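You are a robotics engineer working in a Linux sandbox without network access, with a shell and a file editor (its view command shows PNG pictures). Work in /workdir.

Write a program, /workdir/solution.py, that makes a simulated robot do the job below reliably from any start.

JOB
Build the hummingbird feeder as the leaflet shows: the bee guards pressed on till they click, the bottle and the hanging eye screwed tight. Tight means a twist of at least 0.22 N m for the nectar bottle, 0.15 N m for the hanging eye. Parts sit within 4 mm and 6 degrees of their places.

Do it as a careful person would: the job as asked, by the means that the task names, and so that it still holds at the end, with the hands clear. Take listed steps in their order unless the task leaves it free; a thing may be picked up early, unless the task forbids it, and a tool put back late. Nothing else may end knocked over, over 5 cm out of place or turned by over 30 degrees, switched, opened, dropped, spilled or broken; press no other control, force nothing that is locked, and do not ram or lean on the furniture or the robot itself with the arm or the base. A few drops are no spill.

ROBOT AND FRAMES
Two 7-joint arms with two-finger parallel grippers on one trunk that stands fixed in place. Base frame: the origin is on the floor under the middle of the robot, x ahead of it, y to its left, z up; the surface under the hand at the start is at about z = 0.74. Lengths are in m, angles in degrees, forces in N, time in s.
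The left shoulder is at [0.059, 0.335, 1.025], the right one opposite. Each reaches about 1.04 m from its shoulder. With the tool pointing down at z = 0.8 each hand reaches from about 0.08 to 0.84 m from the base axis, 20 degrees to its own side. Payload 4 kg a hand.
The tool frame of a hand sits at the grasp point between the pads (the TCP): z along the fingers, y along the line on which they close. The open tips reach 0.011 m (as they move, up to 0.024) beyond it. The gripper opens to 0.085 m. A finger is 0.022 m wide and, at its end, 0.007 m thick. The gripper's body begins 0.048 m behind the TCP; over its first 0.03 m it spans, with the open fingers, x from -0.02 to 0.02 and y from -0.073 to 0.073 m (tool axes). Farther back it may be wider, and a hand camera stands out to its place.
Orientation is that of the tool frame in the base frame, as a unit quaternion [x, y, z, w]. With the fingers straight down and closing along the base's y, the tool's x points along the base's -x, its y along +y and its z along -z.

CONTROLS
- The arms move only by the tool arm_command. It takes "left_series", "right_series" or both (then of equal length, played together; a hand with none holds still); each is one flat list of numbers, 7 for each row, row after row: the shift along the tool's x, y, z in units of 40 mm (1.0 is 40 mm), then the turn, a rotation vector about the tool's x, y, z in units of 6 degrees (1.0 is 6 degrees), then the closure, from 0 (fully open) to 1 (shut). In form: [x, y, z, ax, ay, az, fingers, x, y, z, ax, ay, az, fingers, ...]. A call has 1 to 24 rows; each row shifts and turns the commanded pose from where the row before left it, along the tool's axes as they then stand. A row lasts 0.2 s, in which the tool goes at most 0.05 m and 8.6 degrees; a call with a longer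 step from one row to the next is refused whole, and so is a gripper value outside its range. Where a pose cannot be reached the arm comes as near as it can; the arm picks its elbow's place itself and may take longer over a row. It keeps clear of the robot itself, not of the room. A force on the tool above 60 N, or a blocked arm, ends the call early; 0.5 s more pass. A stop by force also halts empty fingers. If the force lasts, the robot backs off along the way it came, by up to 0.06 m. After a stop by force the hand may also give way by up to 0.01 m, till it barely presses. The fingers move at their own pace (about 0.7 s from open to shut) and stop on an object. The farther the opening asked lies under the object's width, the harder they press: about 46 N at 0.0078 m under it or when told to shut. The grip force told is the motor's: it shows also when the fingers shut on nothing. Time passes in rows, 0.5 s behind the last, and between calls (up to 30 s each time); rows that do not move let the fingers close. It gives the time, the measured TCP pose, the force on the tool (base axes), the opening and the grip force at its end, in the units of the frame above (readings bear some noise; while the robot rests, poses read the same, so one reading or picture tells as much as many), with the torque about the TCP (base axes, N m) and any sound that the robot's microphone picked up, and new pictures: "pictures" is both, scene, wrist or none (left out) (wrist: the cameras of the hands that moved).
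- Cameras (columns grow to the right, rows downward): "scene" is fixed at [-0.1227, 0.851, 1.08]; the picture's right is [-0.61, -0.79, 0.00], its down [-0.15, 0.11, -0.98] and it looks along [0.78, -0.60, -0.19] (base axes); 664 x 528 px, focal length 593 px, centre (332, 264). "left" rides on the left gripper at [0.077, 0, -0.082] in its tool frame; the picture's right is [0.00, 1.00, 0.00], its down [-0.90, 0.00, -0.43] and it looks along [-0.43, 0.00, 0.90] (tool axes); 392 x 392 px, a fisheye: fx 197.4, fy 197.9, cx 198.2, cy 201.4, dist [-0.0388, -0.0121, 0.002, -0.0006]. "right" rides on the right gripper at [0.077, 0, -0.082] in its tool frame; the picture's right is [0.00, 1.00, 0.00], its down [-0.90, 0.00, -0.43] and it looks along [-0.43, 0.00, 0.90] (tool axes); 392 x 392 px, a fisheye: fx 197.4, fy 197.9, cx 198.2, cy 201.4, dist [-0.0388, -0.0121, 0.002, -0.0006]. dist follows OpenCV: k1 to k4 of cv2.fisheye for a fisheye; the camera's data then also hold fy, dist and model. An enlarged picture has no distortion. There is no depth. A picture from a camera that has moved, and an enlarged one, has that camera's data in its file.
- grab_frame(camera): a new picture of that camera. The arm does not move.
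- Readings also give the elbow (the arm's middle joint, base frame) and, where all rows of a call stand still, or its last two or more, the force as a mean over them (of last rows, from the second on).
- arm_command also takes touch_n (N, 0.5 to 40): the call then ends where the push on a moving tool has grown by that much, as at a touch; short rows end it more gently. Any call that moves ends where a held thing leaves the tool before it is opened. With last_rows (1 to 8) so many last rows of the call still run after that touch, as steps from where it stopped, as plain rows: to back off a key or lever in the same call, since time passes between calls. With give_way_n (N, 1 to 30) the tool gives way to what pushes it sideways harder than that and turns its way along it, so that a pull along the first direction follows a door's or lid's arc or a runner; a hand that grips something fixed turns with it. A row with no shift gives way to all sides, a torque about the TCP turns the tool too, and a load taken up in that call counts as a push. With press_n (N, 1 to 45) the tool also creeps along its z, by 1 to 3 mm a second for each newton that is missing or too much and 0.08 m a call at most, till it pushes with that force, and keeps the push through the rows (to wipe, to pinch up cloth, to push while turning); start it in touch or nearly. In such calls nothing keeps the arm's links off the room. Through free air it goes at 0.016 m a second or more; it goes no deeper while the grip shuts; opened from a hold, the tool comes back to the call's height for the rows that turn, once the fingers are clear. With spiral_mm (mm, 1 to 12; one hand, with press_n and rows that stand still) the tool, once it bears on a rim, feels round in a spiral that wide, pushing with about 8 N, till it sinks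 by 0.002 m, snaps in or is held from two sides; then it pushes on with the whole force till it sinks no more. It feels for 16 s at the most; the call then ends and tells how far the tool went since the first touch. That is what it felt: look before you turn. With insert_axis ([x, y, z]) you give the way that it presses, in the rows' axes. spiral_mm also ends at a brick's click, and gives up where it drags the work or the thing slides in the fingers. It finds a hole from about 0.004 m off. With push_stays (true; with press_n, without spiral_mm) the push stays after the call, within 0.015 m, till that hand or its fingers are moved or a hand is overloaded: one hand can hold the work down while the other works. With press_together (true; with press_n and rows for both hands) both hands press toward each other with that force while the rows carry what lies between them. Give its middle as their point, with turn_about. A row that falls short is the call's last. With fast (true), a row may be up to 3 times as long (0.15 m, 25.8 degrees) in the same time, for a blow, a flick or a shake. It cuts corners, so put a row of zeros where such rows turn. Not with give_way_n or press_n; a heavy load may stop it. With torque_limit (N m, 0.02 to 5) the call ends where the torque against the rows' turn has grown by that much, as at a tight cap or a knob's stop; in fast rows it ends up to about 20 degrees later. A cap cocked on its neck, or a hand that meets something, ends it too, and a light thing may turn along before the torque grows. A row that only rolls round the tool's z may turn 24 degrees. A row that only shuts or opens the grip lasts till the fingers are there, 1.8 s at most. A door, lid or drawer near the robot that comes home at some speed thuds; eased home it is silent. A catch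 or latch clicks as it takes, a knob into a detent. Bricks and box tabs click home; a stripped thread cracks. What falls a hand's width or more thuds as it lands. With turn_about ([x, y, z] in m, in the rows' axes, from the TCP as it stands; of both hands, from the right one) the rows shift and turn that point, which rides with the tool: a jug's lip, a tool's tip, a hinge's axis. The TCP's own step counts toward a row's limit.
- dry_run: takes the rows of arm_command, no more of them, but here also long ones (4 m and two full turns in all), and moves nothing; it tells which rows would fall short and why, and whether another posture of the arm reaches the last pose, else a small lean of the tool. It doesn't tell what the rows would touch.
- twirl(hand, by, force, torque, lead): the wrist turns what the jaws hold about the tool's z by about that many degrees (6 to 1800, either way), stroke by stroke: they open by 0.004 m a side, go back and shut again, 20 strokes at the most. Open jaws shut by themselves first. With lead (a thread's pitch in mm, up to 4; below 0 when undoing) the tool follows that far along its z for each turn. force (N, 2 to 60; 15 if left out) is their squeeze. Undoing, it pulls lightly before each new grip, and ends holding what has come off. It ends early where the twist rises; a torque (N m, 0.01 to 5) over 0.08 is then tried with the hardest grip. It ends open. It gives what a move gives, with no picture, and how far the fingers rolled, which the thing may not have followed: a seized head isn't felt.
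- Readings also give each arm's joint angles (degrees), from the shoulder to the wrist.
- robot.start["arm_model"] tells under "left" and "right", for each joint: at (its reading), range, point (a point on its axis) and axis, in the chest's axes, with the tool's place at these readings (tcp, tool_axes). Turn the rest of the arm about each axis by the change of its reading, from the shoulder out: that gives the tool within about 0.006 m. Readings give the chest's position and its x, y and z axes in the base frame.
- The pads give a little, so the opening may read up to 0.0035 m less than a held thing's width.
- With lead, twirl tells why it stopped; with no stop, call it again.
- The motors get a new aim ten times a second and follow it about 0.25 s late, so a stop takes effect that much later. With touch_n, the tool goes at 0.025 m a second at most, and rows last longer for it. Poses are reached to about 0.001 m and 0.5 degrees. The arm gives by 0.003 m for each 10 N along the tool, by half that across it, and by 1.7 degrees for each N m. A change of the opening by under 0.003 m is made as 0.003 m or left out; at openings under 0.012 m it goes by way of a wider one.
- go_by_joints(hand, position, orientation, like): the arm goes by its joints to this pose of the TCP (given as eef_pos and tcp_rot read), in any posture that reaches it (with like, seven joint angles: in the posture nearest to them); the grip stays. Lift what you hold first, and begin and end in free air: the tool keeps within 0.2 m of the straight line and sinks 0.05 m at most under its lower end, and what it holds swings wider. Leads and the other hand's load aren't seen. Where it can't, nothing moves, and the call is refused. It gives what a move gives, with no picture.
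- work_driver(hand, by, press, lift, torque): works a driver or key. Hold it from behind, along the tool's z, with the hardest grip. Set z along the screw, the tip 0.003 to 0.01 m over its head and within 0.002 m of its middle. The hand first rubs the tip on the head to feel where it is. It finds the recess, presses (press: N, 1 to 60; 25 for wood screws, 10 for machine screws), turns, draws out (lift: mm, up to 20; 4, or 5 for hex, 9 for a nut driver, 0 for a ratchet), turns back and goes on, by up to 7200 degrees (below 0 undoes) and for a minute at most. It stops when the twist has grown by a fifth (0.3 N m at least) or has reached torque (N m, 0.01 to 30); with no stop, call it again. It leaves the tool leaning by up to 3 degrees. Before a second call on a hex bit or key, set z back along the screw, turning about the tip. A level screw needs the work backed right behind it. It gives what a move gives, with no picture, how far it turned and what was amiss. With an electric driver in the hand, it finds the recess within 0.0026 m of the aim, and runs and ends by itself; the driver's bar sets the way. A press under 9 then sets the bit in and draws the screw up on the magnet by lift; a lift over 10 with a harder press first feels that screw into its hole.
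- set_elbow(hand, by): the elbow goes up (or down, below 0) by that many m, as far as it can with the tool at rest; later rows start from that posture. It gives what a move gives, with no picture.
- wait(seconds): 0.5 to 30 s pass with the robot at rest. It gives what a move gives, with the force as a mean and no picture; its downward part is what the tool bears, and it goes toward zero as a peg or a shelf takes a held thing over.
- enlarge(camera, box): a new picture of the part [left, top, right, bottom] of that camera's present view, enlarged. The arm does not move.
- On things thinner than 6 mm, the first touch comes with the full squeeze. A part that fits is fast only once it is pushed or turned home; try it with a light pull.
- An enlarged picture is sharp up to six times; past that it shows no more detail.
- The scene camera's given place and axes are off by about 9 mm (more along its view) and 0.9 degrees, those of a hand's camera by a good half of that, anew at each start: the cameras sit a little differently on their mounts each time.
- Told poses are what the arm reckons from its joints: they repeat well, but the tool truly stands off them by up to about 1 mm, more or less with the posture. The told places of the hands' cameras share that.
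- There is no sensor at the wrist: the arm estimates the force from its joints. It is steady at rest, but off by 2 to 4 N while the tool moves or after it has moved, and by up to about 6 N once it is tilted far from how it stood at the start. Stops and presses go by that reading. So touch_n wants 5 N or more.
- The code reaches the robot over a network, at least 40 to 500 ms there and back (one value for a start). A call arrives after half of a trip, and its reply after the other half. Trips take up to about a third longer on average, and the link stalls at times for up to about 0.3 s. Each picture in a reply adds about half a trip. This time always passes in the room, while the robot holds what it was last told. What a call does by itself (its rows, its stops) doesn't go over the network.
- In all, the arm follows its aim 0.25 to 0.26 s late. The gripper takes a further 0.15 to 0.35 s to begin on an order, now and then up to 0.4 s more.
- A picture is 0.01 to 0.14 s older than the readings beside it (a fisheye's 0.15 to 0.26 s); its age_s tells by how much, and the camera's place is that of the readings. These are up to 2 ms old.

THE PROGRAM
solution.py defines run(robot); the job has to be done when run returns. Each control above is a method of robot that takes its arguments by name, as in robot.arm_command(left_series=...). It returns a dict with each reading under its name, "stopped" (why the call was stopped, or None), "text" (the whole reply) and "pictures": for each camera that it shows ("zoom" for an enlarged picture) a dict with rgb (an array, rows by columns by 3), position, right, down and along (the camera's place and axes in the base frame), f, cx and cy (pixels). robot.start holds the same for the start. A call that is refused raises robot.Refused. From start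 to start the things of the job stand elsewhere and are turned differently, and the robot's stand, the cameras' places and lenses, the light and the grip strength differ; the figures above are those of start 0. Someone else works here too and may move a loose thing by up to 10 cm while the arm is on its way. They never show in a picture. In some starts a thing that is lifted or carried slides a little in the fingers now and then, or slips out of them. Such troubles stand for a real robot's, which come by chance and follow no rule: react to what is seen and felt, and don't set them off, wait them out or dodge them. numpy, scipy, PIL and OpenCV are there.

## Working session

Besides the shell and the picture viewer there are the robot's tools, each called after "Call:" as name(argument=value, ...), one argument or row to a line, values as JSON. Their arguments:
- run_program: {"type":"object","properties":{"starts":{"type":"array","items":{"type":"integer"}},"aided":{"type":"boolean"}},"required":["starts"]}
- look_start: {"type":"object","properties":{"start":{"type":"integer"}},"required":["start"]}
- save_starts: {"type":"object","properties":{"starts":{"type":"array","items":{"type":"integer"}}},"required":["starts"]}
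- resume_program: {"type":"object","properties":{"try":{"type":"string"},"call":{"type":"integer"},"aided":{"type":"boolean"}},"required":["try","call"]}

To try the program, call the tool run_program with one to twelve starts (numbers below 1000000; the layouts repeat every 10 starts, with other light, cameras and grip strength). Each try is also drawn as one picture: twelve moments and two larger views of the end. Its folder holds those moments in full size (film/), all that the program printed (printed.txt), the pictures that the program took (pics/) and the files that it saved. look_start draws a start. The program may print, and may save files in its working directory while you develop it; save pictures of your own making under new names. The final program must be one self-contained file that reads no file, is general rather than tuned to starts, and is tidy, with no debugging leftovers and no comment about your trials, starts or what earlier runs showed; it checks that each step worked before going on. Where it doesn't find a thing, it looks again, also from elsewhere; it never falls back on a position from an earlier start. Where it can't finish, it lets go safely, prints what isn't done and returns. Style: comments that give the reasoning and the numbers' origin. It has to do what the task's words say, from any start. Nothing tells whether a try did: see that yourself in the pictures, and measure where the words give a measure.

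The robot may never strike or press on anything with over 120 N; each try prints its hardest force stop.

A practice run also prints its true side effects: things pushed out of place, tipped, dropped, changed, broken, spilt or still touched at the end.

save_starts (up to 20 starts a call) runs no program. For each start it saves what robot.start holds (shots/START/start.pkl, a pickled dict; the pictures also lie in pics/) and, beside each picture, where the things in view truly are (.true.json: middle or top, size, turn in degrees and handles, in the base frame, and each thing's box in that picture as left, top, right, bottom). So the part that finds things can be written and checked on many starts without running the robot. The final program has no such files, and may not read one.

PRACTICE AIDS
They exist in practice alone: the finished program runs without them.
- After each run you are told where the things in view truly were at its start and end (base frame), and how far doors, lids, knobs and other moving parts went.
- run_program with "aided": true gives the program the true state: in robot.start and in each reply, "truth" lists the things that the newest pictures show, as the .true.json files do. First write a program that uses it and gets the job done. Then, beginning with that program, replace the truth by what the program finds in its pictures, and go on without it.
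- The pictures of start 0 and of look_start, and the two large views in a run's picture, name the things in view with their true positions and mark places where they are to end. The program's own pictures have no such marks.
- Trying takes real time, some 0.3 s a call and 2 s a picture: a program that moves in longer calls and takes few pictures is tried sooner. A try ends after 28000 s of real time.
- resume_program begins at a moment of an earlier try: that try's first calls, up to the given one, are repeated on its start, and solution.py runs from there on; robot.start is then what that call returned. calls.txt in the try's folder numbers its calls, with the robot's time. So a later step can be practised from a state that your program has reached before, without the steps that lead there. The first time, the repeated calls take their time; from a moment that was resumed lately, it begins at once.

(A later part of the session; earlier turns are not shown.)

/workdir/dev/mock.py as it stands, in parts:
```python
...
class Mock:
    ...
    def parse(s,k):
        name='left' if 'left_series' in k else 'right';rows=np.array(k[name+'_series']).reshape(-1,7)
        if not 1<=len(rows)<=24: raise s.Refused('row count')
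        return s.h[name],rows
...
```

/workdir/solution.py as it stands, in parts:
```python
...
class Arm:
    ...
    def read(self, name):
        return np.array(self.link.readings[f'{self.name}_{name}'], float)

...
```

```bash
cd /workdir; ls; ls runs | tail -5; wc -l src/*; cat dev/build.sh; bash dev/build.sh; python3 -c "import ast;ast.parse(open('solution.py').read())"; wc -l solution.py
```

```text
__pycache__
bak
dev
mont.py
pics
runs
shots
solution.py
src
start0
truth.py
011_start45
011_start46
011_start47
011_start48
011_start49
  114 src/1_base.py
  128 src/2_shapes.py
  298 src/3_vision.py
  256 src/4_room.py
  210 src/5_arm.py
  246 src/6_plan.py
  598 src/7_job.py
 1850 total
#!/bin/bash
cd /workdir; cat src/[1-7]_*.py > solution.py; [ "$1" != final ] && cat dev/suffix.py $2 >> solution.py; python3 -m py_compile solution.py && wc -l solution.py
1943 solution.py
1943 solution.py
```

```bash
cd /workdir; cat src/5_arm.py; cat dev/suffix.py
```

```text
# -------------------------------------------------------------------- arms

class Link:
    """Passes calls to the robot and keeps its latest readings and the sounds heard."""

    def __init__(self, robot):
        self.robot, self.readings, self.sounds = robot, robot.start, ''

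    def call(self, control, **arguments):
        try:
            reply = getattr(self.robot, control)(**arguments)
        except self.robot.Refused as refusal:
            raise Trouble(f'{control} was refused: {refusal}') from None
        if 'clock' in reply:
            self.readings = reply
        self.sounds += ''.join(line for line in reply['text'].splitlines() if line.startswith('heard'))
        return reply


class Arm:
    """One arm with its hand and camera."""
    UPPER_ARM, FOREARM, HAND = 0.4208, 0.3144, 0.3095   # between the joints of robot.start['arm_model']
    FULL_OPENING = 0.0855

    def __init__(self, link, name):
        self.link, self.name = link, name
        self.side = 1 if name == 'left' else -1
        self.shoulder = np.array([0.059, 0.335 * self.side, 1.025])
        self.goal = self.pose        # rows are steps from the commanded pose, so it is reckoned along
        self.asked = self.FULL_OPENING
        self.load = self.hold = None   # the part in the fingers, and its pose in the tool's frame
        self.grasp = None              # how the fingers are set round a part, until they are clear of it again
        self.mount = np.zeros(6)
        self.fisheye = View(link.readings['pictures'][name], self.pose, self.opening, self.mount)

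    def read(self, name):
        return np.array(self.link.readings[f'{self.name}_{name}'], float)

    @property
    def pose(self):
        return Pose(self.read('eef_pos'), Rotation.from_quat(self.read('tcp_rot')).as_matrix())

    @property
    def opening(self):
        return float(self.read('opening'))

    @property
    def twist(self):
        """The angle of the last joint."""
        return self.read('joint angles')[6]

    def holds(self, grip):
        """Whether the fingers press on something that wide; the pads give by up to 3.5 mm."""
        return self.read('finger_force') > 4 and -4 < self.opening / MM - grip.width < 3

    def cloud(self):
        """Points on the hand and on its load, in the tool's frame."""
        points = hand_points(round(max(self.opening, self.asked) / MM))
        return np.vstack([points, self.hold(self.load.kind.shape.corners)]) if self.load else points

    def heading(self, point):
        return azimuth(point - self.shoulder)

    def posture(self, pose):
        """With the elbow up: the wrist's place and its three joint angles, counted as on the left arm."""
        wrist = pose.p - self.HAND * pose.axis
        span = np.linalg.norm(wrist - self.shoulder)
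        bend = np.arccos(min(1, max(-1, (self.FOREARM ** 2 + span ** 2 - self.UPPER_ARM ** 2)
                                    / (2 * self.FOREARM * span))))
        pitch = np.degrees(np.arccos((wrist[2] - self.shoulder[2]) / span) + bend)
        M = spin((0, -pitch, 0)) @ spin(-UP * self.heading(wrist)) @ pose.R * [-1, -1, 1]
        j6 = np.copysign(np.degrees(np.arccos(min(1, max(-1, M[2, 2])))), M[0, 2])
        # In a straight wrist only the sum of joints 5 and 7 counts.
        j5 = np.degrees(np.arctan(M[1, 2] / (M[0, 2] or 1e-9))) * min(1, abs(j6) / 20)
        twist = np.degrees(np.arctan2(M[1, 0] - M[0, 1], M[0, 0] + M[1, 1]))
        return wrist, j5, j6, nearest(twist - j5, 0)

    def strain(self, *poses):
        """0 if all poses are easy, 1 at the edge of what the arm can do, infinite beyond it."""
        ease = 1
        for pose in poses:
            wrist, j5, j6, j7 = self.posture(pose)
            span = np.linalg.norm(wrist - self.shoulder)
            # The arm is straight at 0.735 m, joints 6 and 7 end at 117 and 175, and the trunk has to be cleared.
            ease = min(ease, (0.722 - span) / 0.08, (span - 0.3) / 0.06, (110 - abs(j6)) / 25,
                       (160 - max(abs(j7), abs(j5 + j7))) / 70,
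                       (np.hypot(*wrist[:2]) - 0.29) / 0.06, (self.side * wrist[1] + 0.25) / 0.1)
            if ease < 0:
                return np.inf
        return 1 - ease

    def between(self, start, end):
        """Poses a row apart from start to end, rolling the way that the wrist can go."""
        ends = []
        for pose in (start, end):
            wrist, j5, _, j7 = self.posture(pose)
            lean = swing(-UP, pose.axis)
            roll = nearest(azimuth((spin(-lean) @ pose.R)[:, 0]), self.heading(wrist) - j5 - j7)
            ends.append(np.array([*pose.p, *lean[:2], roll]))
        change = ends[1] - ends[0]
        count = int(max(np.linalg.norm(change[:3]) / 0.042, np.linalg.norm(change[3:]) / 7.5)) + 1
        return [Pose(x[:3], spin((x[3], x[4], 0)) @ aim(x[5])) for x in np.linspace(*ends, count + 1)]

    def rows(self, poses, step=0.048, turn=8.4):
        """The rows, each a shift and a turn, that lead from the commanded pose through these."""
        rows = []
        for start, end in zip([self.goal, *poses], poses):
            move = start.inverse() @ end
            vector = turn_of(move.R)
            count = int(max(np.linalg.norm(move.p) / step, np.linalg.norm(vector) / turn)) + 1
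            rows += [np.append(spin(-vector * k / count) @ move.p, vector) / count for k in range(count)]
        return rows

    def series(self, rows):
        closure = 1 - self.asked / self.FULL_OPENING
        units = [0.04] * 3 + [6] * 3
        return {f'{self.name}_series': [round(float(x), 6) for row in rows for x in (*(row / units), closure)]}

    def reaches(self, poses):
        """Whether the arm, from its present posture, can follow these poses."""
        every = len(poses) // 22 + 1
        rows = self.rows(poses[::-every][::-1], 4, 360)
        return 'fall short' not in self.link.call('dry_run', **self.series(rows))['text']

    def play(self, rows, **options):
        """Plays the rows, and tells whether the touch asked for ended them."""
        for first in range(0, len(rows), 24):
            start, some = self.goal, rows[first:first + 24]
            reply = self.link.call('arm_command', **self.series(some), **options)
            for row in some:
                self.goal = self.goal @ Pose(row[:3], spin(row[3:]))
            if reply['stopped'] and "on the row's line" in reply['stopped']:
                line = self.goal.p - start.p
                self.goal = Pose(start.p + line * (line @ (self.pose.p - start.p)) / (line @ line), self.goal.R)
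                return True
            if reply['stopped'] or 'out of reach' in reply['text']:
                self.goal = self.pose
                raise Trouble(reply['stopped'] or f'the {self.name} hand fell short')
        return False

    def glide(self, *poses, step=0.048):
        """Moves through free air. The next move makes up for the error that friction leaves in this one."""
        self.play(self.rows(poses, step) + [np.zeros(6)])
        if not self.goal.near(self.pose, 0.008, 4):
            self.relax()
            raise Trouble(f'the {self.name} hand was held up')
        self.goal = self.pose

    def feel(self, end, slack, step=0.0049):
        """Goes to the pose until it touches something, and tells whether it came within the slack of it.

        The force estimate is off by up to 4 N on the move, so a touch that comes too early is tried twice.
        """
        line = end.p - self.goal.p
        for _ in range(2):
            self.play(self.rows([end], step), touch_n=6)
            if (end.p - self.pose.p) @ line < slack * np.linalg.norm(line):
                return True
        return False

    def push(self, shift):
        """Shifts the commanded pose; against something firm the arm gives, by about 1 mm for 1.4 N."""
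        self.play(self.rows([self.goal + shift]))

    def relax(self):
        """Takes all force off the tool, so that it does not jump when the fingers open."""
        self.play(self.rows([self.pose]))

    def roll(self, by, lead=0.0, rate=23):
        """Turns about the tool's z, by so much a row at the most, following a thread of that pitch."""
        count = int(abs(by) / rate) + 1
        self.play([np.array([0, 0, lead * by / 360, 0, 0, by]) / count] * count)

    def grip(self, opening):
        self.asked = opening
        self.play([np.zeros(6)])

    def jump(self, pose):
        """Goes to the pose by the joints, into the posture with the elbow up."""
        wrist, j5, j6, j7 = self.posture(pose)
        like = [-self.side * self.heading(wrist), 30, 0, 90, self.side * j5, j6, self.side * j7]
        reply = self.link.call('go_by_joints', hand=self.name, position=pose.p.tolist(), like=[float(x) for x in like],
                               orientation=Rotation.from_matrix(pose.R).as_quat().tolist())
        self.goal = self.pose if reply['stopped'] else pose
        if reply['stopped']:
            raise Trouble(reply['stopped'])

    def viewpoint(self, point, side, tilt, distance):
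        """The tool's pose from which the camera looks straight at the point."""
        R = aim(side, tilt)
        return Pose(point - R @ (np.array([0.077, 0, -0.082]) + distance * np.array([-0.43, 0, 0.9])), R)

    def picture(self, box=None):
        """A new view from this hand: the whole fisheye picture, or that box of it enlarged."""
        if box is None:
            picture = self.link.call('grab_frame', camera=self.name)['pictures'][self.name]
        else:
            picture = self.link.call('enlarge', camera=self.name, box=[int(x) for x in box])['pictures']['zoom']
        return View(picture, self.pose, self.opening, self.mount)

    def look(self, point, radius):
        """A view of that ball, enlarged if it lies within 50 degrees of the lens's axis."""
        self.fisheye.mount(self.mount)
        point = (self.fisheye.tool @ self.pose.inverse())(point)
        pixel, half = self.fisheye.project(point), max(radius * self.fisheye.scale(point), 28)
        if np.linalg.norm(pixel - self.fisheye.middle) + 1.2 * half > 170:
            return self.picture()
        return self.picture(np.rint([*(pixel - half), *(pixel + half)]))




# ======================= development logging (not part of the final program)
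import sys as _sys, pickle as _pickle, traceback as _tb, time as _time
_LOG = open('log.txt', 'w')
_REC = open('fits.pkl', 'wb')
_S = dict(n=0, truth=[], clock=0, cpu=_time.process_time())
def _say(*a): print(*a, file=_LOG, flush=True)
def _chain(skip=2):
    names = [f.name for f in _tb.extract_stack()[:-skip]]
    names = names[names.index('build') + 1:] if 'build' in names else names[-3:]
    return '>'.join(n for n in names if n not in ('play', 'call', '_call', '<listcomp>', '_fit', 'picture', '_wrapped'))
def _f(x, k=1, d=1): return ','.join(f'{v * k:.{d}f}' for v in np.ravel(x))
_ocall = Link.call
def _call(self, control, **a):
    cpu = _time.process_time() - _S['cpu']
    try:
        r = _ocall(self, control, **a)
    except Trouble as e:
        _say('REFUSED', _chain(), e); raise
    _S['n'] += 1
    if r.get('truth'): _S['truth'] = r['truth']
    slow = f' cpu={cpu:.1f}' if cpu > 1 else ''
    if 'clock' in r:
        h = a.get('hand') or ('left' if 'left_series' in a else 'right'); o = 'left' if h == 'right' else 'right'
        _S['clock'] = r['clock']
        extra = [l[:110] for l in r['text'].split('\n') if not l.startswith(('clock', 'left_', 'right_', 'chest')) and 'joints allow' not in l and 'stops so far' not in l and 'as much as was asked' not in l]
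        R = Rotation.from_quat(r[h + '_tcp_rot']).as_matrix()
        other = f" | oF={_f(r[o + '_wrist_force'])} oT={_f(r[o + '_torque'], 1, 2)} ow={r[o + '_opening'] * 1e3:.1f}" if r[o + '_finger_force'] > 4 else ''
        _say(f"#{_S['n']} [{r['clock']:.0f}] {_chain()} {h[0]} n={len(a.get(h + '_series', [])) // 7} p={_f(r[h + '_eef_pos'], 1e3)} yaw={azimuth(R[:, 0]):.0f} tilt={np.degrees(np.arctan2(R[2, 0], -R[2, 2])):.1f} F={_f(r[h + '_wrist_force'])} T={_f(r[h + '_torque'], 1, 2)} w={r[h + '_opening'] * 1e3:.1f} gf={r[h + '_finger_force']:.0f} q={_f(r[h + '_joint angles'], 1, 0)}{other}{slow}",
             'TOUCH' if r['stopped'] and 'as much as' in r['stopped'] else '', extra or '')
    elif control == 'dry_run':
        if 'fall short' in r['text']: _say(f"#{_S['n']} {_chain()} DRY {r['text'][:260]!r}")
    elif slow: _say(f"#{_S['n']} {_chain()} {control}{slow}")
    for p in r.get('pictures', {}).values():
        p['n'] = _S['n']; p['truth'] = r.get('truth')
    _S['cpu'] = _time.process_time()
    return r
Link.call = _call
_NAMES = {id(v): k for k, v in list(globals().items()) if isinstance(v, Shape)}
_TRUE = {'BASE': 'feeder base', 'POSTS': 'feeder base', 'NECK': 'feeder base', 'STUD': 'nectar bottle', 'RING': 'perch ring', 'GASKET': 'gasket', 'FLOWER': 'feeder flower', 'GUARD': 'bee guard', 'CAP': 'nectar bottle', 'BOTTLE': 'nectar bottle', 'MOAT': 'ant moat', 'EYE': 'hanging eye'}
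def _near(name, point, truth):
    T = [t for t in truth or [] if t['name'] == name]
    return min(T, key=lambda t: apart(t['centre'], point)) if T else None
_ofit = fit
def _fit(view, shape, guess, reach, *a, **k):
    f = _ofit(view, shape, guess, reach, *a, **k)
    ch = _chain()
    name = _NAMES[id(shape)]
    _pickle.dump(dict(n=view.picture.get('n'), chain=ch, shape=name, guess=(guess.p, guess.R), pose=(f.pose.p, f.pose.R), reach=reach, args=a, kw=k, support=f.support, seen=f.seen,
                      tool=(view.tool.p, view.tool.R), opening=view.opening, eye=view.eye, axes=view.axes, hidden=np.packbits(view.hidden > 0) if 'recognise' not in ch else None, truth=view.picture.get('truth') if 'recognise' not in ch else None), _REC)
    if 'recognise' not in ch:
        _REC.flush()
        c = f.pose(shape.middle); t = _near(_TRUE.get(name), c, view.picture.get('truth'))
        tr = f" TRUE d={_f(c - t['centre'], 1e3)} z={t['centre'][2]} tilt={t['tilt']} dyaw={nearest(f.pose.yaw - t['yaw'] + 18, 0, 72):.0f}" if t else ''
        _say(f"   fit@{view.picture.get('n')} {ch.split('>')[-1]} {name} s={f.support:.2f} n={f.seen} c={_f(c, 1e3)} lean={f.pose.lean:.0f} yaw={f.pose.yaw:.1f} moved={_f(f.pose.p - guess.p, 1e3)}{' fish' if view.lens is not None else ''}{tr}")
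    return f
fit = _fit
def _wrap(cls, name, after):
    old = getattr(cls, name)
    def _wrapped(self, *a, **k):
        r = old(self, *a, **k); after(self, r, *a); return r
    setattr(cls, name, _wrapped)
def _parts(room): return ' '.join(f"{p.kind.name.split()[-1][:3]}({_f(p.middle[:2], 1e3, 0)}{'' if p.pose.lean < 20 else '/%.0f' % p.pose.lean}{'' if p.floor < TABLE + 0.005 else '^'})" for p in room.loose())
_wrap(Hands, 'calibrate', lambda s, r, arm: _say('   MOUNT', arm.name, _f(arm.mount * [1e3, 1e3, 1e3, 1, 1, 1], 1, 2)))
_wrap(Hands, 'survey', lambda s, r: _say('   PARTS', len(s.room.parts), _parts(s.room)))
_wrap(Hands, 'recover', lambda s, r: _say('   PARTS', len(s.room.parts), _parts(s.room)))
_wrap(Planner, 'choose', lambda s, g, *a: g and _say(f"   plan {g.arm.name[0]} {g.part.kind.name} at {_f(g.part.middle, 1e3, 0)} style={g.style[:3]} side={g.tool.yaw:.0f} cost={g.cost:.2f} -> {'seat' if g.seat else 'table'} {_f(g.goal.p, 1e3, 0) if g.goal else ''}"))
_oprint = print
def print(*a, **k):
    _oprint(*a, **k)
    if 'file' not in k: _oprint(f"!!! [{_S['clock']:.0f}]", *a, file=_LOG, flush=True)
def _state(job):
    P = lambda x: None if x is None else (x.p, x.R)
    return dict(parts=[(p.kind.name, P(p.pose), p.sharpness, P(p.seat), p.wound, p.done) for p in job.room.parts], wood=np.packbits(job.room.wood), paper=np.packbits(job.room.paper),
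                arms={a.name: (a.mount, a.asked, P(a.goal)) for a in (job.left, job.right)})
def _step(name):
    old = getattr(Job, name)
    def step(self):
        _say(f"=== {name} after call {_S['n']} at {_S['clock']:.0f} s")
        _pickle.dump(_state(self), open(f"state_{_S['n']:04d}_{name}.pkl", 'wb'))
        return old(self)
    step.__name__ = name
    setattr(Job, name, step)
for _n in ('fit_ring', 'fit_gasket', 'fit_flower', 'fit_guard', 'fit_bottle', 'fit_moat', 'fit_eye'): _step(_n)
_orun = run
def run(robot):
    try:
        _orun(robot)
    except Exception:
        _say(_tb.format_exc()); raise
    finally:
        _REC.flush()
```

Call:
run_program(
  starts=[50,51,52,53,54,55,56,57],
  aided=true,
)

```text
start 50: the program ran to its end; ended at 964 s after 673 calls; force stops 0; side effects: none; picture: runs/012_start50/film.png
truly, at the start (base frame, m): feeder base middle [0.72, 0.257, 0.767], turned 91.0 degrees; perch ring middle [0.74, 0.492, 0.747], turned -136.0 degrees; gasket middle [0.534, 0.274, 0.743], turned 100.0 degrees; feeder flower middle [0.585, 0.01, 0.747], turned 26.0 degrees; feeder flower middle [0.715, -0.046, 0.747], turned 58.0 degrees; feeder flower middle [0.66, -0.252, 0.747], turned 138.0 degrees; feeder flower middle [0.551, -0.096, 0.747], turned 89.0 degrees; feeder flower middle [0.691, -0.178, 0.747], turned -15.0 degrees; ant moat middle [0.706, 0.077, 0.75], turned -106.0 degrees; bee guard middle [0.521, -0.144, 0.747], turned -50.0 degrees; bee guard middle [0.511, 0.224, 0.747], turned 60.0 degrees; bee guard middle [0.817, -0.052, 0.747], turned 140.0 degrees; bee guard middle [0.763, -0.11, 0.747], turned 180.0 degrees; bee guard middle [0.497, 0.055, 0.747], turned -147.0 degrees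; nectar bottle middle [0.58, 0.196, 0.769], turned -86.0 degrees; hanging eye middle [0.636, -0.055, 0.748], turned -54.0 degrees
truly, at the end (base frame, m): feeder base middle [0.71, 0.263, 0.767], turned 26.0 degrees; perch ring middle [0.709, 0.263, 0.755], turned 171.0 degrees; gasket middle [0.71, 0.262, 0.773], turned 33.0 degrees; feeder flower middle [0.676, 0.231, 0.777], turned -44.0 degrees; feeder flower middle [0.717, 0.308, 0.777], turned 26.0 degrees; feeder flower middle [0.669, 0.284, 0.777], turned 170.0 degrees; feeder flower middle [0.73, 0.222, 0.777], turned 98.0 degrees; feeder flower middle [0.754, 0.269, 0.777], turned -118.0 degrees; ant moat middle [0.71, 0.263, 0.901], turned -171.0 degrees; bee guard middle [0.73, 0.221, 0.792], turned -114.0 degrees; bee guard middle [0.669, 0.284, 0.792], turned -5.0 degrees; bee guard middle [0.677, 0.231, 0.792], turned 94.0 degrees; bee guard middle [0.717, 0.308, 0.792], turned 136.0 degrees; bee guard middle [0.755, 0.269, 0.792], turned 149.0 degrees; nectar bottle middle [0.71, 0.263, 0.848], turned 34.0 degrees; hanging eye middle [0.71, 0.262, 0.933], turned 75.0 degrees
perch ring: stopped in row 5 (left hand): the held thing left the tool; the commanded pose is now the measured one
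flower: the feeder does not stay in its place
flower: the fingers missed the flower
hanging eye: stopped in row 4 (right hand): the held thing left the tool; the commanded pose is now the measured one
The feeder is built.

start 51: the program ran to its end; ended at 538 s after 425 calls; force stops 0; side effects: none; picture: runs/012_start51/film.png
truly, at the start (base frame, m): feeder base middle [0.626, 0.237, 0.767], turned -2.0 degrees; perch ring middle [0.686, 0.498, 0.747], turned 41.0 degrees; gasket middle [0.59, 0.118, 0.743], turned -75.0 degrees; feeder flower middle [0.703, 0.107, 0.747], turned -171.0 degrees; feeder flower middle [0.547, -0.004, 0.747], turned -20.0 degrees; feeder flower middle [0.615, -0.274, 0.747], turned 170.0 degrees; feeder flower middle [0.709, -0.27, 0.747], turned -161.0 degrees; feeder flower middle [0.563, -0.123, 0.747], turned 166.0 degrees; ant moat middle [0.703, -0.202, 0.75], turned -178.0 degrees; bee guard middle [0.641, -0.226, 0.747], turned -74.0 degrees; bee guard middle [0.723, -0.077, 0.747], turned 175.0 degrees; bee guard middle [0.813, 0.177, 0.747], turned -59.0 degrees; bee guard middle [0.716, -0.138, 0.747], turned 88.0 degrees; bee guard middle [0.761, -0.083, 0.747], turned -113.0 degrees; nectar bottle middle [0.843, 0.015, 0.769], turned -118.0 degrees; hanging eye middle [0.611, 0.003, 0.748], turned 84.0 degrees
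truly, at the end (base frame, m): feeder base middle [0.629, 0.236, 0.767], turned -2.0 degrees; perch ring middle [0.629, 0.236, 0.755], turned 69.0 degrees; gasket middle [0.629, 0.235, 0.773], turned -147.0 degrees; feeder flower middle [0.657, 0.272, 0.777], turned -2.0 degrees; feeder flower middle [0.671, 0.219, 0.777], turned -2.0 degrees; feeder flower middle [0.603, 0.274, 0.777], turned -146.0 degrees; feeder flower middle [0.627, 0.189, 0.777], turned -2.0 degrees; feeder flower middle [0.585, 0.224, 0.777], turned -146.0 degrees; ant moat middle [0.703, -0.202, 0.75], turned -178.0 degrees; bee guard middle [0.627, 0.19, 0.792], turned -79.0 degrees; bee guard middle [0.657, 0.272, 0.792], turned 154.0 degrees; bee guard middle [0.672, 0.22, 0.792], turned -81.0 degrees; bee guard middle [0.603, 0.274, 0.792], turned 83.0 degrees; bee guard middle [0.584, 0.223, 0.792], turned -133.0 degrees; nectar bottle middle [0.843, 0.015, 0.769], turned -118.0 degrees; hanging eye middle [0.611, 0.003, 0.748], turned 84.0 degrees
perch ring: it has slid in the fingers
gasket: the gasket is not where it was seen
flower: the fingers missed the flower
nectar bottle: a part that is in the way cannot be moved
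nectar bottle: a part that is in the way cannot be moved
nectar bottle: a part that is in the way cannot be moved
nectar bottle: a part that is in the way cannot be moved
nectar bottle: a part that is in the way cannot be moved
nectar bottle: a part that is in the way cannot be moved
nectar bottle: a part that is in the way cannot be moved
nectar bottle: a part that is in the way cannot be moved
nectar bottle: a part that is in the way cannot be moved
Not done: nectar bottle, ant moat, hanging eye

start 52: the program ran to its end; ended at 1179 s after 714 calls; force stops 0; side effects: none; picture: runs/012_start52/film.png
truly, at the start (base frame, m): feeder base middle [0.749, 0.257, 0.767], turned 78.0 degrees; perch ring middle [0.663, 0.594, 0.747], turned -72.0 degrees; gasket middle [0.531, 0.283, 0.743], turned 111.0 degrees; feeder flower middle [0.618, -0.018, 0.747], turned -31.0 degrees; feeder flower middle [0.668, 0.135, 0.747], turned -19.0 degrees; feeder flower middle [0.54, -0.031, 0.747], turned -40.0 degrees; feeder flower middle [0.892, 0.005, 0.747], turned -42.0 degrees; feeder flower middle [0.672, -0.077, 0.747], turned 163.0 degrees; ant moat middle [0.73, -0.224, 0.75], turned -21.0 degrees; bee guard middle [0.503, 0.147, 0.747], turned 48.0 degrees; bee guard middle [0.541, 0.144, 0.747], turned -100.0 degrees; bee guard middle [0.726, -0.067, 0.747], turned -117.0 degrees; bee guard middle [0.792, 0.054, 0.747], turned 92.0 degrees; bee guard middle [0.583, -0.212, 0.747], turned -7.0 degrees; nectar bottle middle [0.607, 0.267, 0.769], turned -86.0 degrees; hanging eye middle [0.637, -0.259, 0.748], turned 25.0 degrees
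truly, at the end (base frame, m): feeder base middle [0.716, 0.254, 0.767], turned 7.0 degrees; perch ring middle [0.715, 0.254, 0.755], turned 153.0 degrees; feeder flower middle [0.738, 0.294, 0.777], turned -63.0 degrees; feeder flower middle [0.761, 0.245, 0.777], turned 152.0 degrees; feeder flower middle [0.685, 0.287, 0.777], turned -64.0 degrees; feeder flower middle [0.674, 0.234, 0.777], turned 152.0 degrees; feeder flower middle [0.723, 0.208, 0.777], turned 153.0 degrees; ant moat middle [0.719, 0.256, 0.901], turned -43.0 degrees; bee guard middle [0.675, 0.234, 0.792], turned -16.0 degrees; bee guard middle [0.762, 0.245, 0.792], turned 161.0 degrees; bee guard middle [0.739, 0.294, 0.792], turned 9.0 degrees; bee guard middle [0.685, 0.287, 0.792], turned -44.0 degrees; nectar bottle middle [0.716, 0.254, 0.848], turned 146.0 degrees; hanging eye middle [0.716, 0.253, 0.933], turned 58.0 degrees
perch ring: the nectar bottle is not where it was seen
perch ring: the nectar bottle is not where it was seen
perch ring: the nectar bottle is not where it was seen
perch ring: the nectar bottle is not where it was seen
perch ring: the nectar bottle is not where it was seen
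perch ring: the nectar bottle is not where it was seen
perch ring: the nectar bottle is not where it was seen
nectar bottle: stopped in row 5 (left hand): the held thing left the tool; the commanded pose is now the measured one
hanging eye: the fingers missed the hanging eye
The feeder is built.

start 53: the program ran to its end; ended at 1257 s after 846 calls; force stops 0; side effects: none; picture: runs/012_start53/film.png
truly, at the start (base frame, m): feeder base middle [0.748, 0.214, 0.767], turned 87.0 degrees; perch ring middle [0.608, 0.479, 0.747], turned 81.0 degrees; gasket middle [0.595, 0.206, 0.743], turned 160.0 degrees; feeder flower middle [0.562, 0.268, 0.747], turned -116.0 degrees; feeder flower middle [0.739, -0.105, 0.747], turned 84.0 degrees; feeder flower middle [0.635, 0.1, 0.747], turned 102.0 degrees; feeder flower middle [0.518, -0.289, 0.747], turned -133.0 degrees; feeder flower middle [0.795, -0.204, 0.747], turned -172.0 degrees; ant moat middle [0.562, 0.09, 0.75], turned -48.0 degrees; bee guard middle [0.476, 0.326, 0.747], turned -58.0 degrees; bee guard middle [0.529, -0.105, 0.747], turned 63.0 degrees; bee guard middle [0.729, -0.156, 0.747], turned 90.0 degrees; bee guard middle [0.604, -0.186, 0.747], turned 173.0 degrees; bee guard middle [0.6, -0.254, 0.747], turned 95.0 degrees; nectar bottle middle [0.769, 0.032, 0.769], turned 71.0 degrees; hanging eye middle [0.672, -0.126, 0.748], turned 82.0 degrees
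truly, at the end (base frame, m): feeder base middle [0.699, 0.167, 0.767], turned -161.0 degrees; perch ring middle [0.698, 0.169, 0.755], turned 56.0 degrees; feeder flower middle [0.652, 0.166, 0.777], turned 53.0 degrees; feeder flower middle [0.735, 0.196, 0.777], turned -159.0 degrees; feeder flower middle [0.686, 0.124, 0.777], turned -87.0 degrees; feeder flower middle [0.737, 0.142, 0.777], turned 57.0 degrees; feeder flower middle [0.683, 0.211, 0.777], turned -87.0 degrees; ant moat middle [0.699, 0.168, 0.901], turned -91.0 degrees; bee guard middle [0.735, 0.195, 0.792], turned 81.0 degrees; bee guard middle [0.653, 0.166, 0.792], turned -152.0 degrees; bee guard middle [0.737, 0.141, 0.792], turned -145.0 degrees; bee guard middle [0.684, 0.211, 0.792], turned -20.0 degrees; bee guard middle [0.686, 0.123, 0.792], turned -124.0 degrees; nectar bottle middle [0.699, 0.167, 0.848], turned -94.0 degrees; hanging eye middle [0.699, 0.168, 0.933], turned -104.0 degrees
gasket: the fingers missed the gasket
gasket: the fingers missed the gasket
gasket: the fingers missed the gasket
nectar bottle: it is tight, but not down on its seat
nectar bottle: it is tight, but not down on its seat
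The feeder is built.

start 54: the program ran to its end; ended at 946 s after 738 calls; force stops 0; side effects: none; picture: runs/012_start54/film.png
truly, at the start (base frame, m): feeder base middle [0.756, 0.242, 0.767], turned 43.0 degrees; perch ring middle [0.704, 0.548, 0.747], turned -25.0 degrees; gasket middle [0.503, 0.443, 0.743], turned 20.0 degrees; feeder flower middle [0.518, -0.117, 0.747], turned -110.0 degrees; feeder flower middle [0.535, 0.248, 0.747], turned -134.0 degrees; feeder flower middle [0.746, 0.083, 0.747], turned -112.0 degrees; feeder flower middle [0.609, 0.059, 0.747], turned 142.0 degrees; feeder flower middle [0.689, 0.009, 0.747], turned 64.0 degrees; ant moat middle [0.652, -0.075, 0.75], turned -63.0 degrees; bee guard middle [0.596, 0.227, 0.747], turned 136.0 degrees; bee guard middle [0.688, 0.078, 0.747], turned 162.0 degrees; bee guard middle [0.719, -0.069, 0.747], turned 5.0 degrees; bee guard middle [0.865, -0.049, 0.747], turned -87.0 degrees; bee guard middle [0.787, -0.055, 0.747], turned 29.0 degrees; nectar bottle middle [0.484, 0.154, 0.769], turned 6.0 degrees; hanging eye middle [0.545, 0.025, 0.748], turned 69.0 degrees
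truly, at the end (base frame, m): feeder base middle [0.706, 0.243, 0.767], turned -3.0 degrees; perch ring middle [0.706, 0.243, 0.755], turned -76.0 degrees; feeder flower middle [0.662, 0.231, 0.777], turned -77.0 degrees; feeder flower middle [0.735, 0.279, 0.777], turned 141.0 degrees; feeder flower middle [0.749, 0.227, 0.777], turned -76.0 degrees; feeder flower middle [0.705, 0.197, 0.777], turned 66.0 degrees; feeder flower middle [0.681, 0.281, 0.777], turned -4.0 degrees; ant moat middle [0.706, 0.243, 0.901], turned -157.0 degrees; bee guard middle [0.749, 0.227, 0.792], turned 146.0 degrees; bee guard middle [0.735, 0.279, 0.792], turned 141.0 degrees; bee guard middle [0.704, 0.197, 0.792], turned 20.0 degrees; bee guard middle [0.662, 0.231, 0.792], turned -93.0 degrees; bee guard middle [0.681, 0.281, 0.792], turned 27.0 degrees; nectar bottle middle [0.706, 0.243, 0.848], turned 6.0 degrees; hanging eye middle [0.706, 0.243, 0.933], turned 1.0 degrees
gasket: the fingers missed the gasket
gasket: the fingers missed the gasket
bee guard: the feeder does not stay in its place
bee guard: the feeder does not stay in its place
The feeder is built.

start 55: the program ran to its end; ended at 972 s after 714 calls; force stops 0; side effects: none; picture: runs/012_start55/film.png
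truly, at the start (base frame, m): feeder base middle [0.686, 0.282, 0.767], turned -66.0 degrees; perch ring middle [0.702, 0.535, 0.747], turned -28.0 degrees; gasket middle [0.533, 0.35, 0.743], turned -172.0 degrees; feeder flower middle [0.537, 0.188, 0.747], turned -174.0 degrees; feeder flower middle [0.505, 0.281, 0.747], turned 6.0 degrees; feeder flower middle [0.57, -0.253, 0.747], turned -72.0 degrees; feeder flower middle [0.684, -0.283, 0.747], turned -26.0 degrees; feeder flower middle [0.574, 0.073, 0.747], turned -89.0 degrees; ant moat middle [0.543, -0.153, 0.75], turned 108.0 degrees; bee guard middle [0.798, 0.122, 0.747], turned 131.0 degrees; bee guard middle [0.601, -0.093, 0.747], turned 39.0 degrees; bee guard middle [0.674, -0.014, 0.747], turned 41.0 degrees; bee guard middle [0.725, -0.126, 0.747], turned 147.0 degrees; bee guard middle [0.508, -0.299, 0.747], turned -51.0 degrees; nectar bottle middle [0.693, 0.093, 0.769], turned -33.0 degrees; hanging eye middle [0.831, -0.112, 0.748], turned 10.0 degrees
truly, at the end (base frame, m): feeder base middle [0.718, 0.256, 0.767], turned 174.0 degrees; perch ring middle [0.717, 0.257, 0.755], turned -113.0 degrees; feeder flower middle [0.687, 0.222, 0.777], turned 30.0 degrees; feeder flower middle [0.762, 0.266, 0.777], turned 175.0 degrees; feeder flower middle [0.741, 0.216, 0.777], turned 174.0 degrees; feeder flower middle [0.722, 0.302, 0.777], turned 174.0 degrees; ant moat middle [0.717, 0.256, 0.901], turned 112.0 degrees; bee guard middle [0.741, 0.216, 0.792], turned -92.0 degrees; bee guard middle [0.687, 0.222, 0.792], turned -92.0 degrees; bee guard middle [0.763, 0.265, 0.792], turned 60.0 degrees; bee guard middle [0.723, 0.302, 0.792], turned -109.0 degrees; nectar bottle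 middle [0.718, 0.256, 0.848], turned 158.0 degrees; hanging eye middle [0.718, 0.256, 0.933], turned -15.0 degrees
gasket: the fingers missed the gasket
gasket: the fingers missed the gasket
nectar bottle: it is tight, but not down on its seat
The feeder is built.

start 56: the program ran to its end; ended at 875 s after 665 calls; force stops 0; side effects: none; picture: runs/012_start56/film.png
truly, at the start (base frame, m): feeder base middle [0.672, 0.134, 0.767], turned 6.0 degrees; perch ring middle [0.702, 0.499, 0.747], turned 91.0 degrees; gasket middle [0.546, 0.281, 0.743], turned 102.0 degrees; feeder flower middle [0.532, -0.21, 0.747], turned 173.0 degrees; feeder flower middle [0.627, -0.385, 0.747], turned -6.0 degrees; feeder flower middle [0.769, -0.172, 0.747], turned -109.0 degrees; feeder flower middle [0.553, -0.312, 0.747], turned 106.0 degrees; feeder flower middle [0.933, -0.194, 0.747], turned -164.0 degrees; ant moat middle [0.537, 0.053, 0.75], turned -64.0 degrees; bee guard middle [0.705, -0.228, 0.747], turned -26.0 degrees; bee guard middle [0.561, -0.136, 0.747], turned -78.0 degrees; bee guard middle [0.693, 0.021, 0.747], turned -164.0 degrees; bee guard middle [0.657, -0.014, 0.747], turned -151.0 degrees; bee guard middle [0.658, -0.233, 0.747], turned 136.0 degrees; nectar bottle middle [0.528, -0.04, 0.769], turned -174.0 degrees; hanging eye middle [0.751, -0.073, 0.748], turned 42.0 degrees
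truly, at the end (base frame, m): feeder base middle [0.684, 0.123, 0.767], turned -77.0 degrees; perch ring middle [0.685, 0.124, 0.755], turned -4.0 degrees; gasket middle [0.684, 0.123, 0.773], turned -102.0 degrees; feeder flower middle [0.68, 0.078, 0.777], turned 140.0 degrees; feeder flower middle [0.726, 0.106, 0.777], turned -148.0 degrees; feeder flower middle [0.66, 0.162, 0.777], turned -149.0 degrees; feeder flower middle [0.714, 0.158, 0.777], turned 67.0 degrees; feeder flower middle [0.639, 0.113, 0.777], turned -149.0 degrees; ant moat middle [0.684, 0.124, 0.901], turned -129.0 degrees; bee guard middle [0.639, 0.113, 0.792], turned -62.0 degrees; bee guard middle [0.714, 0.158, 0.792], turned -173.0 degrees; bee guard middle [0.68, 0.077, 0.792], turned 122.0 degrees; bee guard middle [0.726, 0.105, 0.792], turned 116.0 degrees; bee guard middle [0.66, 0.163, 0.792], turned 57.0 degrees; nectar bottle middle [0.684, 0.123, 0.848], turned 78.0 degrees; hanging eye middle [0.684, 0.123, 0.933], turned -97.0 degrees
perch ring: the nectar bottle is not where it was seen
nectar bottle: the nectar bottle is not where it was seen
nectar bottle: the nectar bottle is not where it was seen
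nectar bottle: the nectar bottle is not where it was seen
nectar bottle: the nectar bottle is not where it was seen
nectar bottle: the nectar bottle is not where it was seen
The feeder is built.

start 57: the program ran to its end; ended at 714 s after 511 calls; force stops 0; side effects: none; picture: runs/012_start57/film.png
truly, at the start (base frame, m): feeder base middle [0.749, 0.142, 0.767], turned 24.0 degrees; perch ring middle [0.686, 0.417, 0.747], turned -15.0 degrees; gasket middle [0.57, 0.147, 0.743], turned -119.0 degrees; feeder flower middle [0.602, 0.064, 0.747], turned 132.0 degrees; feeder flower middle [0.53, 0.071, 0.747], turned 110.0 degrees; feeder flower middle [0.823, -0.001, 0.747], turned -113.0 degrees; feeder flower middle [0.65, -0.276, 0.747], turned -7.0 degrees; feeder flower middle [0.591, -0.18, 0.747], turned -66.0 degrees; ant moat middle [0.659, -0.1, 0.75], turned 74.0 degrees; bee guard middle [0.595, 0.244, 0.747], turned -83.0 degrees; bee guard middle [0.581, -0.033, 0.747], turned 135.0 degrees; bee guard middle [0.546, -0.077, 0.747], turned -171.0 degrees; bee guard middle [0.72, -0.078, 0.747], turned 132.0 degrees; bee guard middle [0.656, -0.201, 0.747], turned -143.0 degrees; nectar bottle middle [0.764, -0.29, 0.769], turned 107.0 degrees; hanging eye middle [0.718, -0.001, 0.748], turned 26.0 degrees
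truly, at the end (base frame, m): feeder base middle [0.685, 0.158, 0.767], turned 24.0 degrees; perch ring middle [0.684, 0.157, 0.755], turned -47.0 degrees; gasket middle [0.685, 0.158, 0.773], turned -41.0 degrees; feeder flower middle [0.645, 0.182, 0.777], turned 96.0 degrees; feeder flower middle [0.694, 0.203, 0.777], turned -119.0 degrees; feeder flower middle [0.651, 0.127, 0.777], turned -48.0 degrees; feeder flower middle [0.731, 0.163, 0.777], turned 25.0 degrees; feeder flower middle [0.704, 0.117, 0.777], turned -120.0 degrees; ant moat middle [0.659, -0.1, 0.75], turned 74.0 degrees; bee guard middle [0.73, 0.163, 0.792], turned -76.0 degrees; bee guard middle [0.694, 0.203, 0.792], turned 141.0 degrees; bee guard middle [0.645, 0.181, 0.792], turned -151.0 degrees; bee guard middle [0.651, 0.127, 0.792], turned 95.0 degrees; bee guard middle [0.704, 0.116, 0.792], turned -121.0 degrees; nectar bottle middle [0.764, -0.29, 0.769], turned 107.0 degrees; hanging eye middle [0.718, -0.001, 0.748], turned 26.0 degrees
gasket: the fingers missed the gasket
flower: the flower is not where it was seen
nectar bottle: the nectar bottle is not where it was seen
nectar bottle: the nectar bottle is not where it was seen
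nectar bottle: the nectar bottle is not where it was seen
nectar bottle: the nectar bottle is not where it was seen
nectar bottle: the nectar bottle is not where it was seen
nectar bottle: the nectar bottle is not where it was seen
nectar bottle: the nectar bottle is not where it was seen
nectar bottle: the nectar bottle is not where it was seen
nectar bottle: the nectar bottle is not where it was seen
Not done: nectar bottle, ant moat, hanging eye
```

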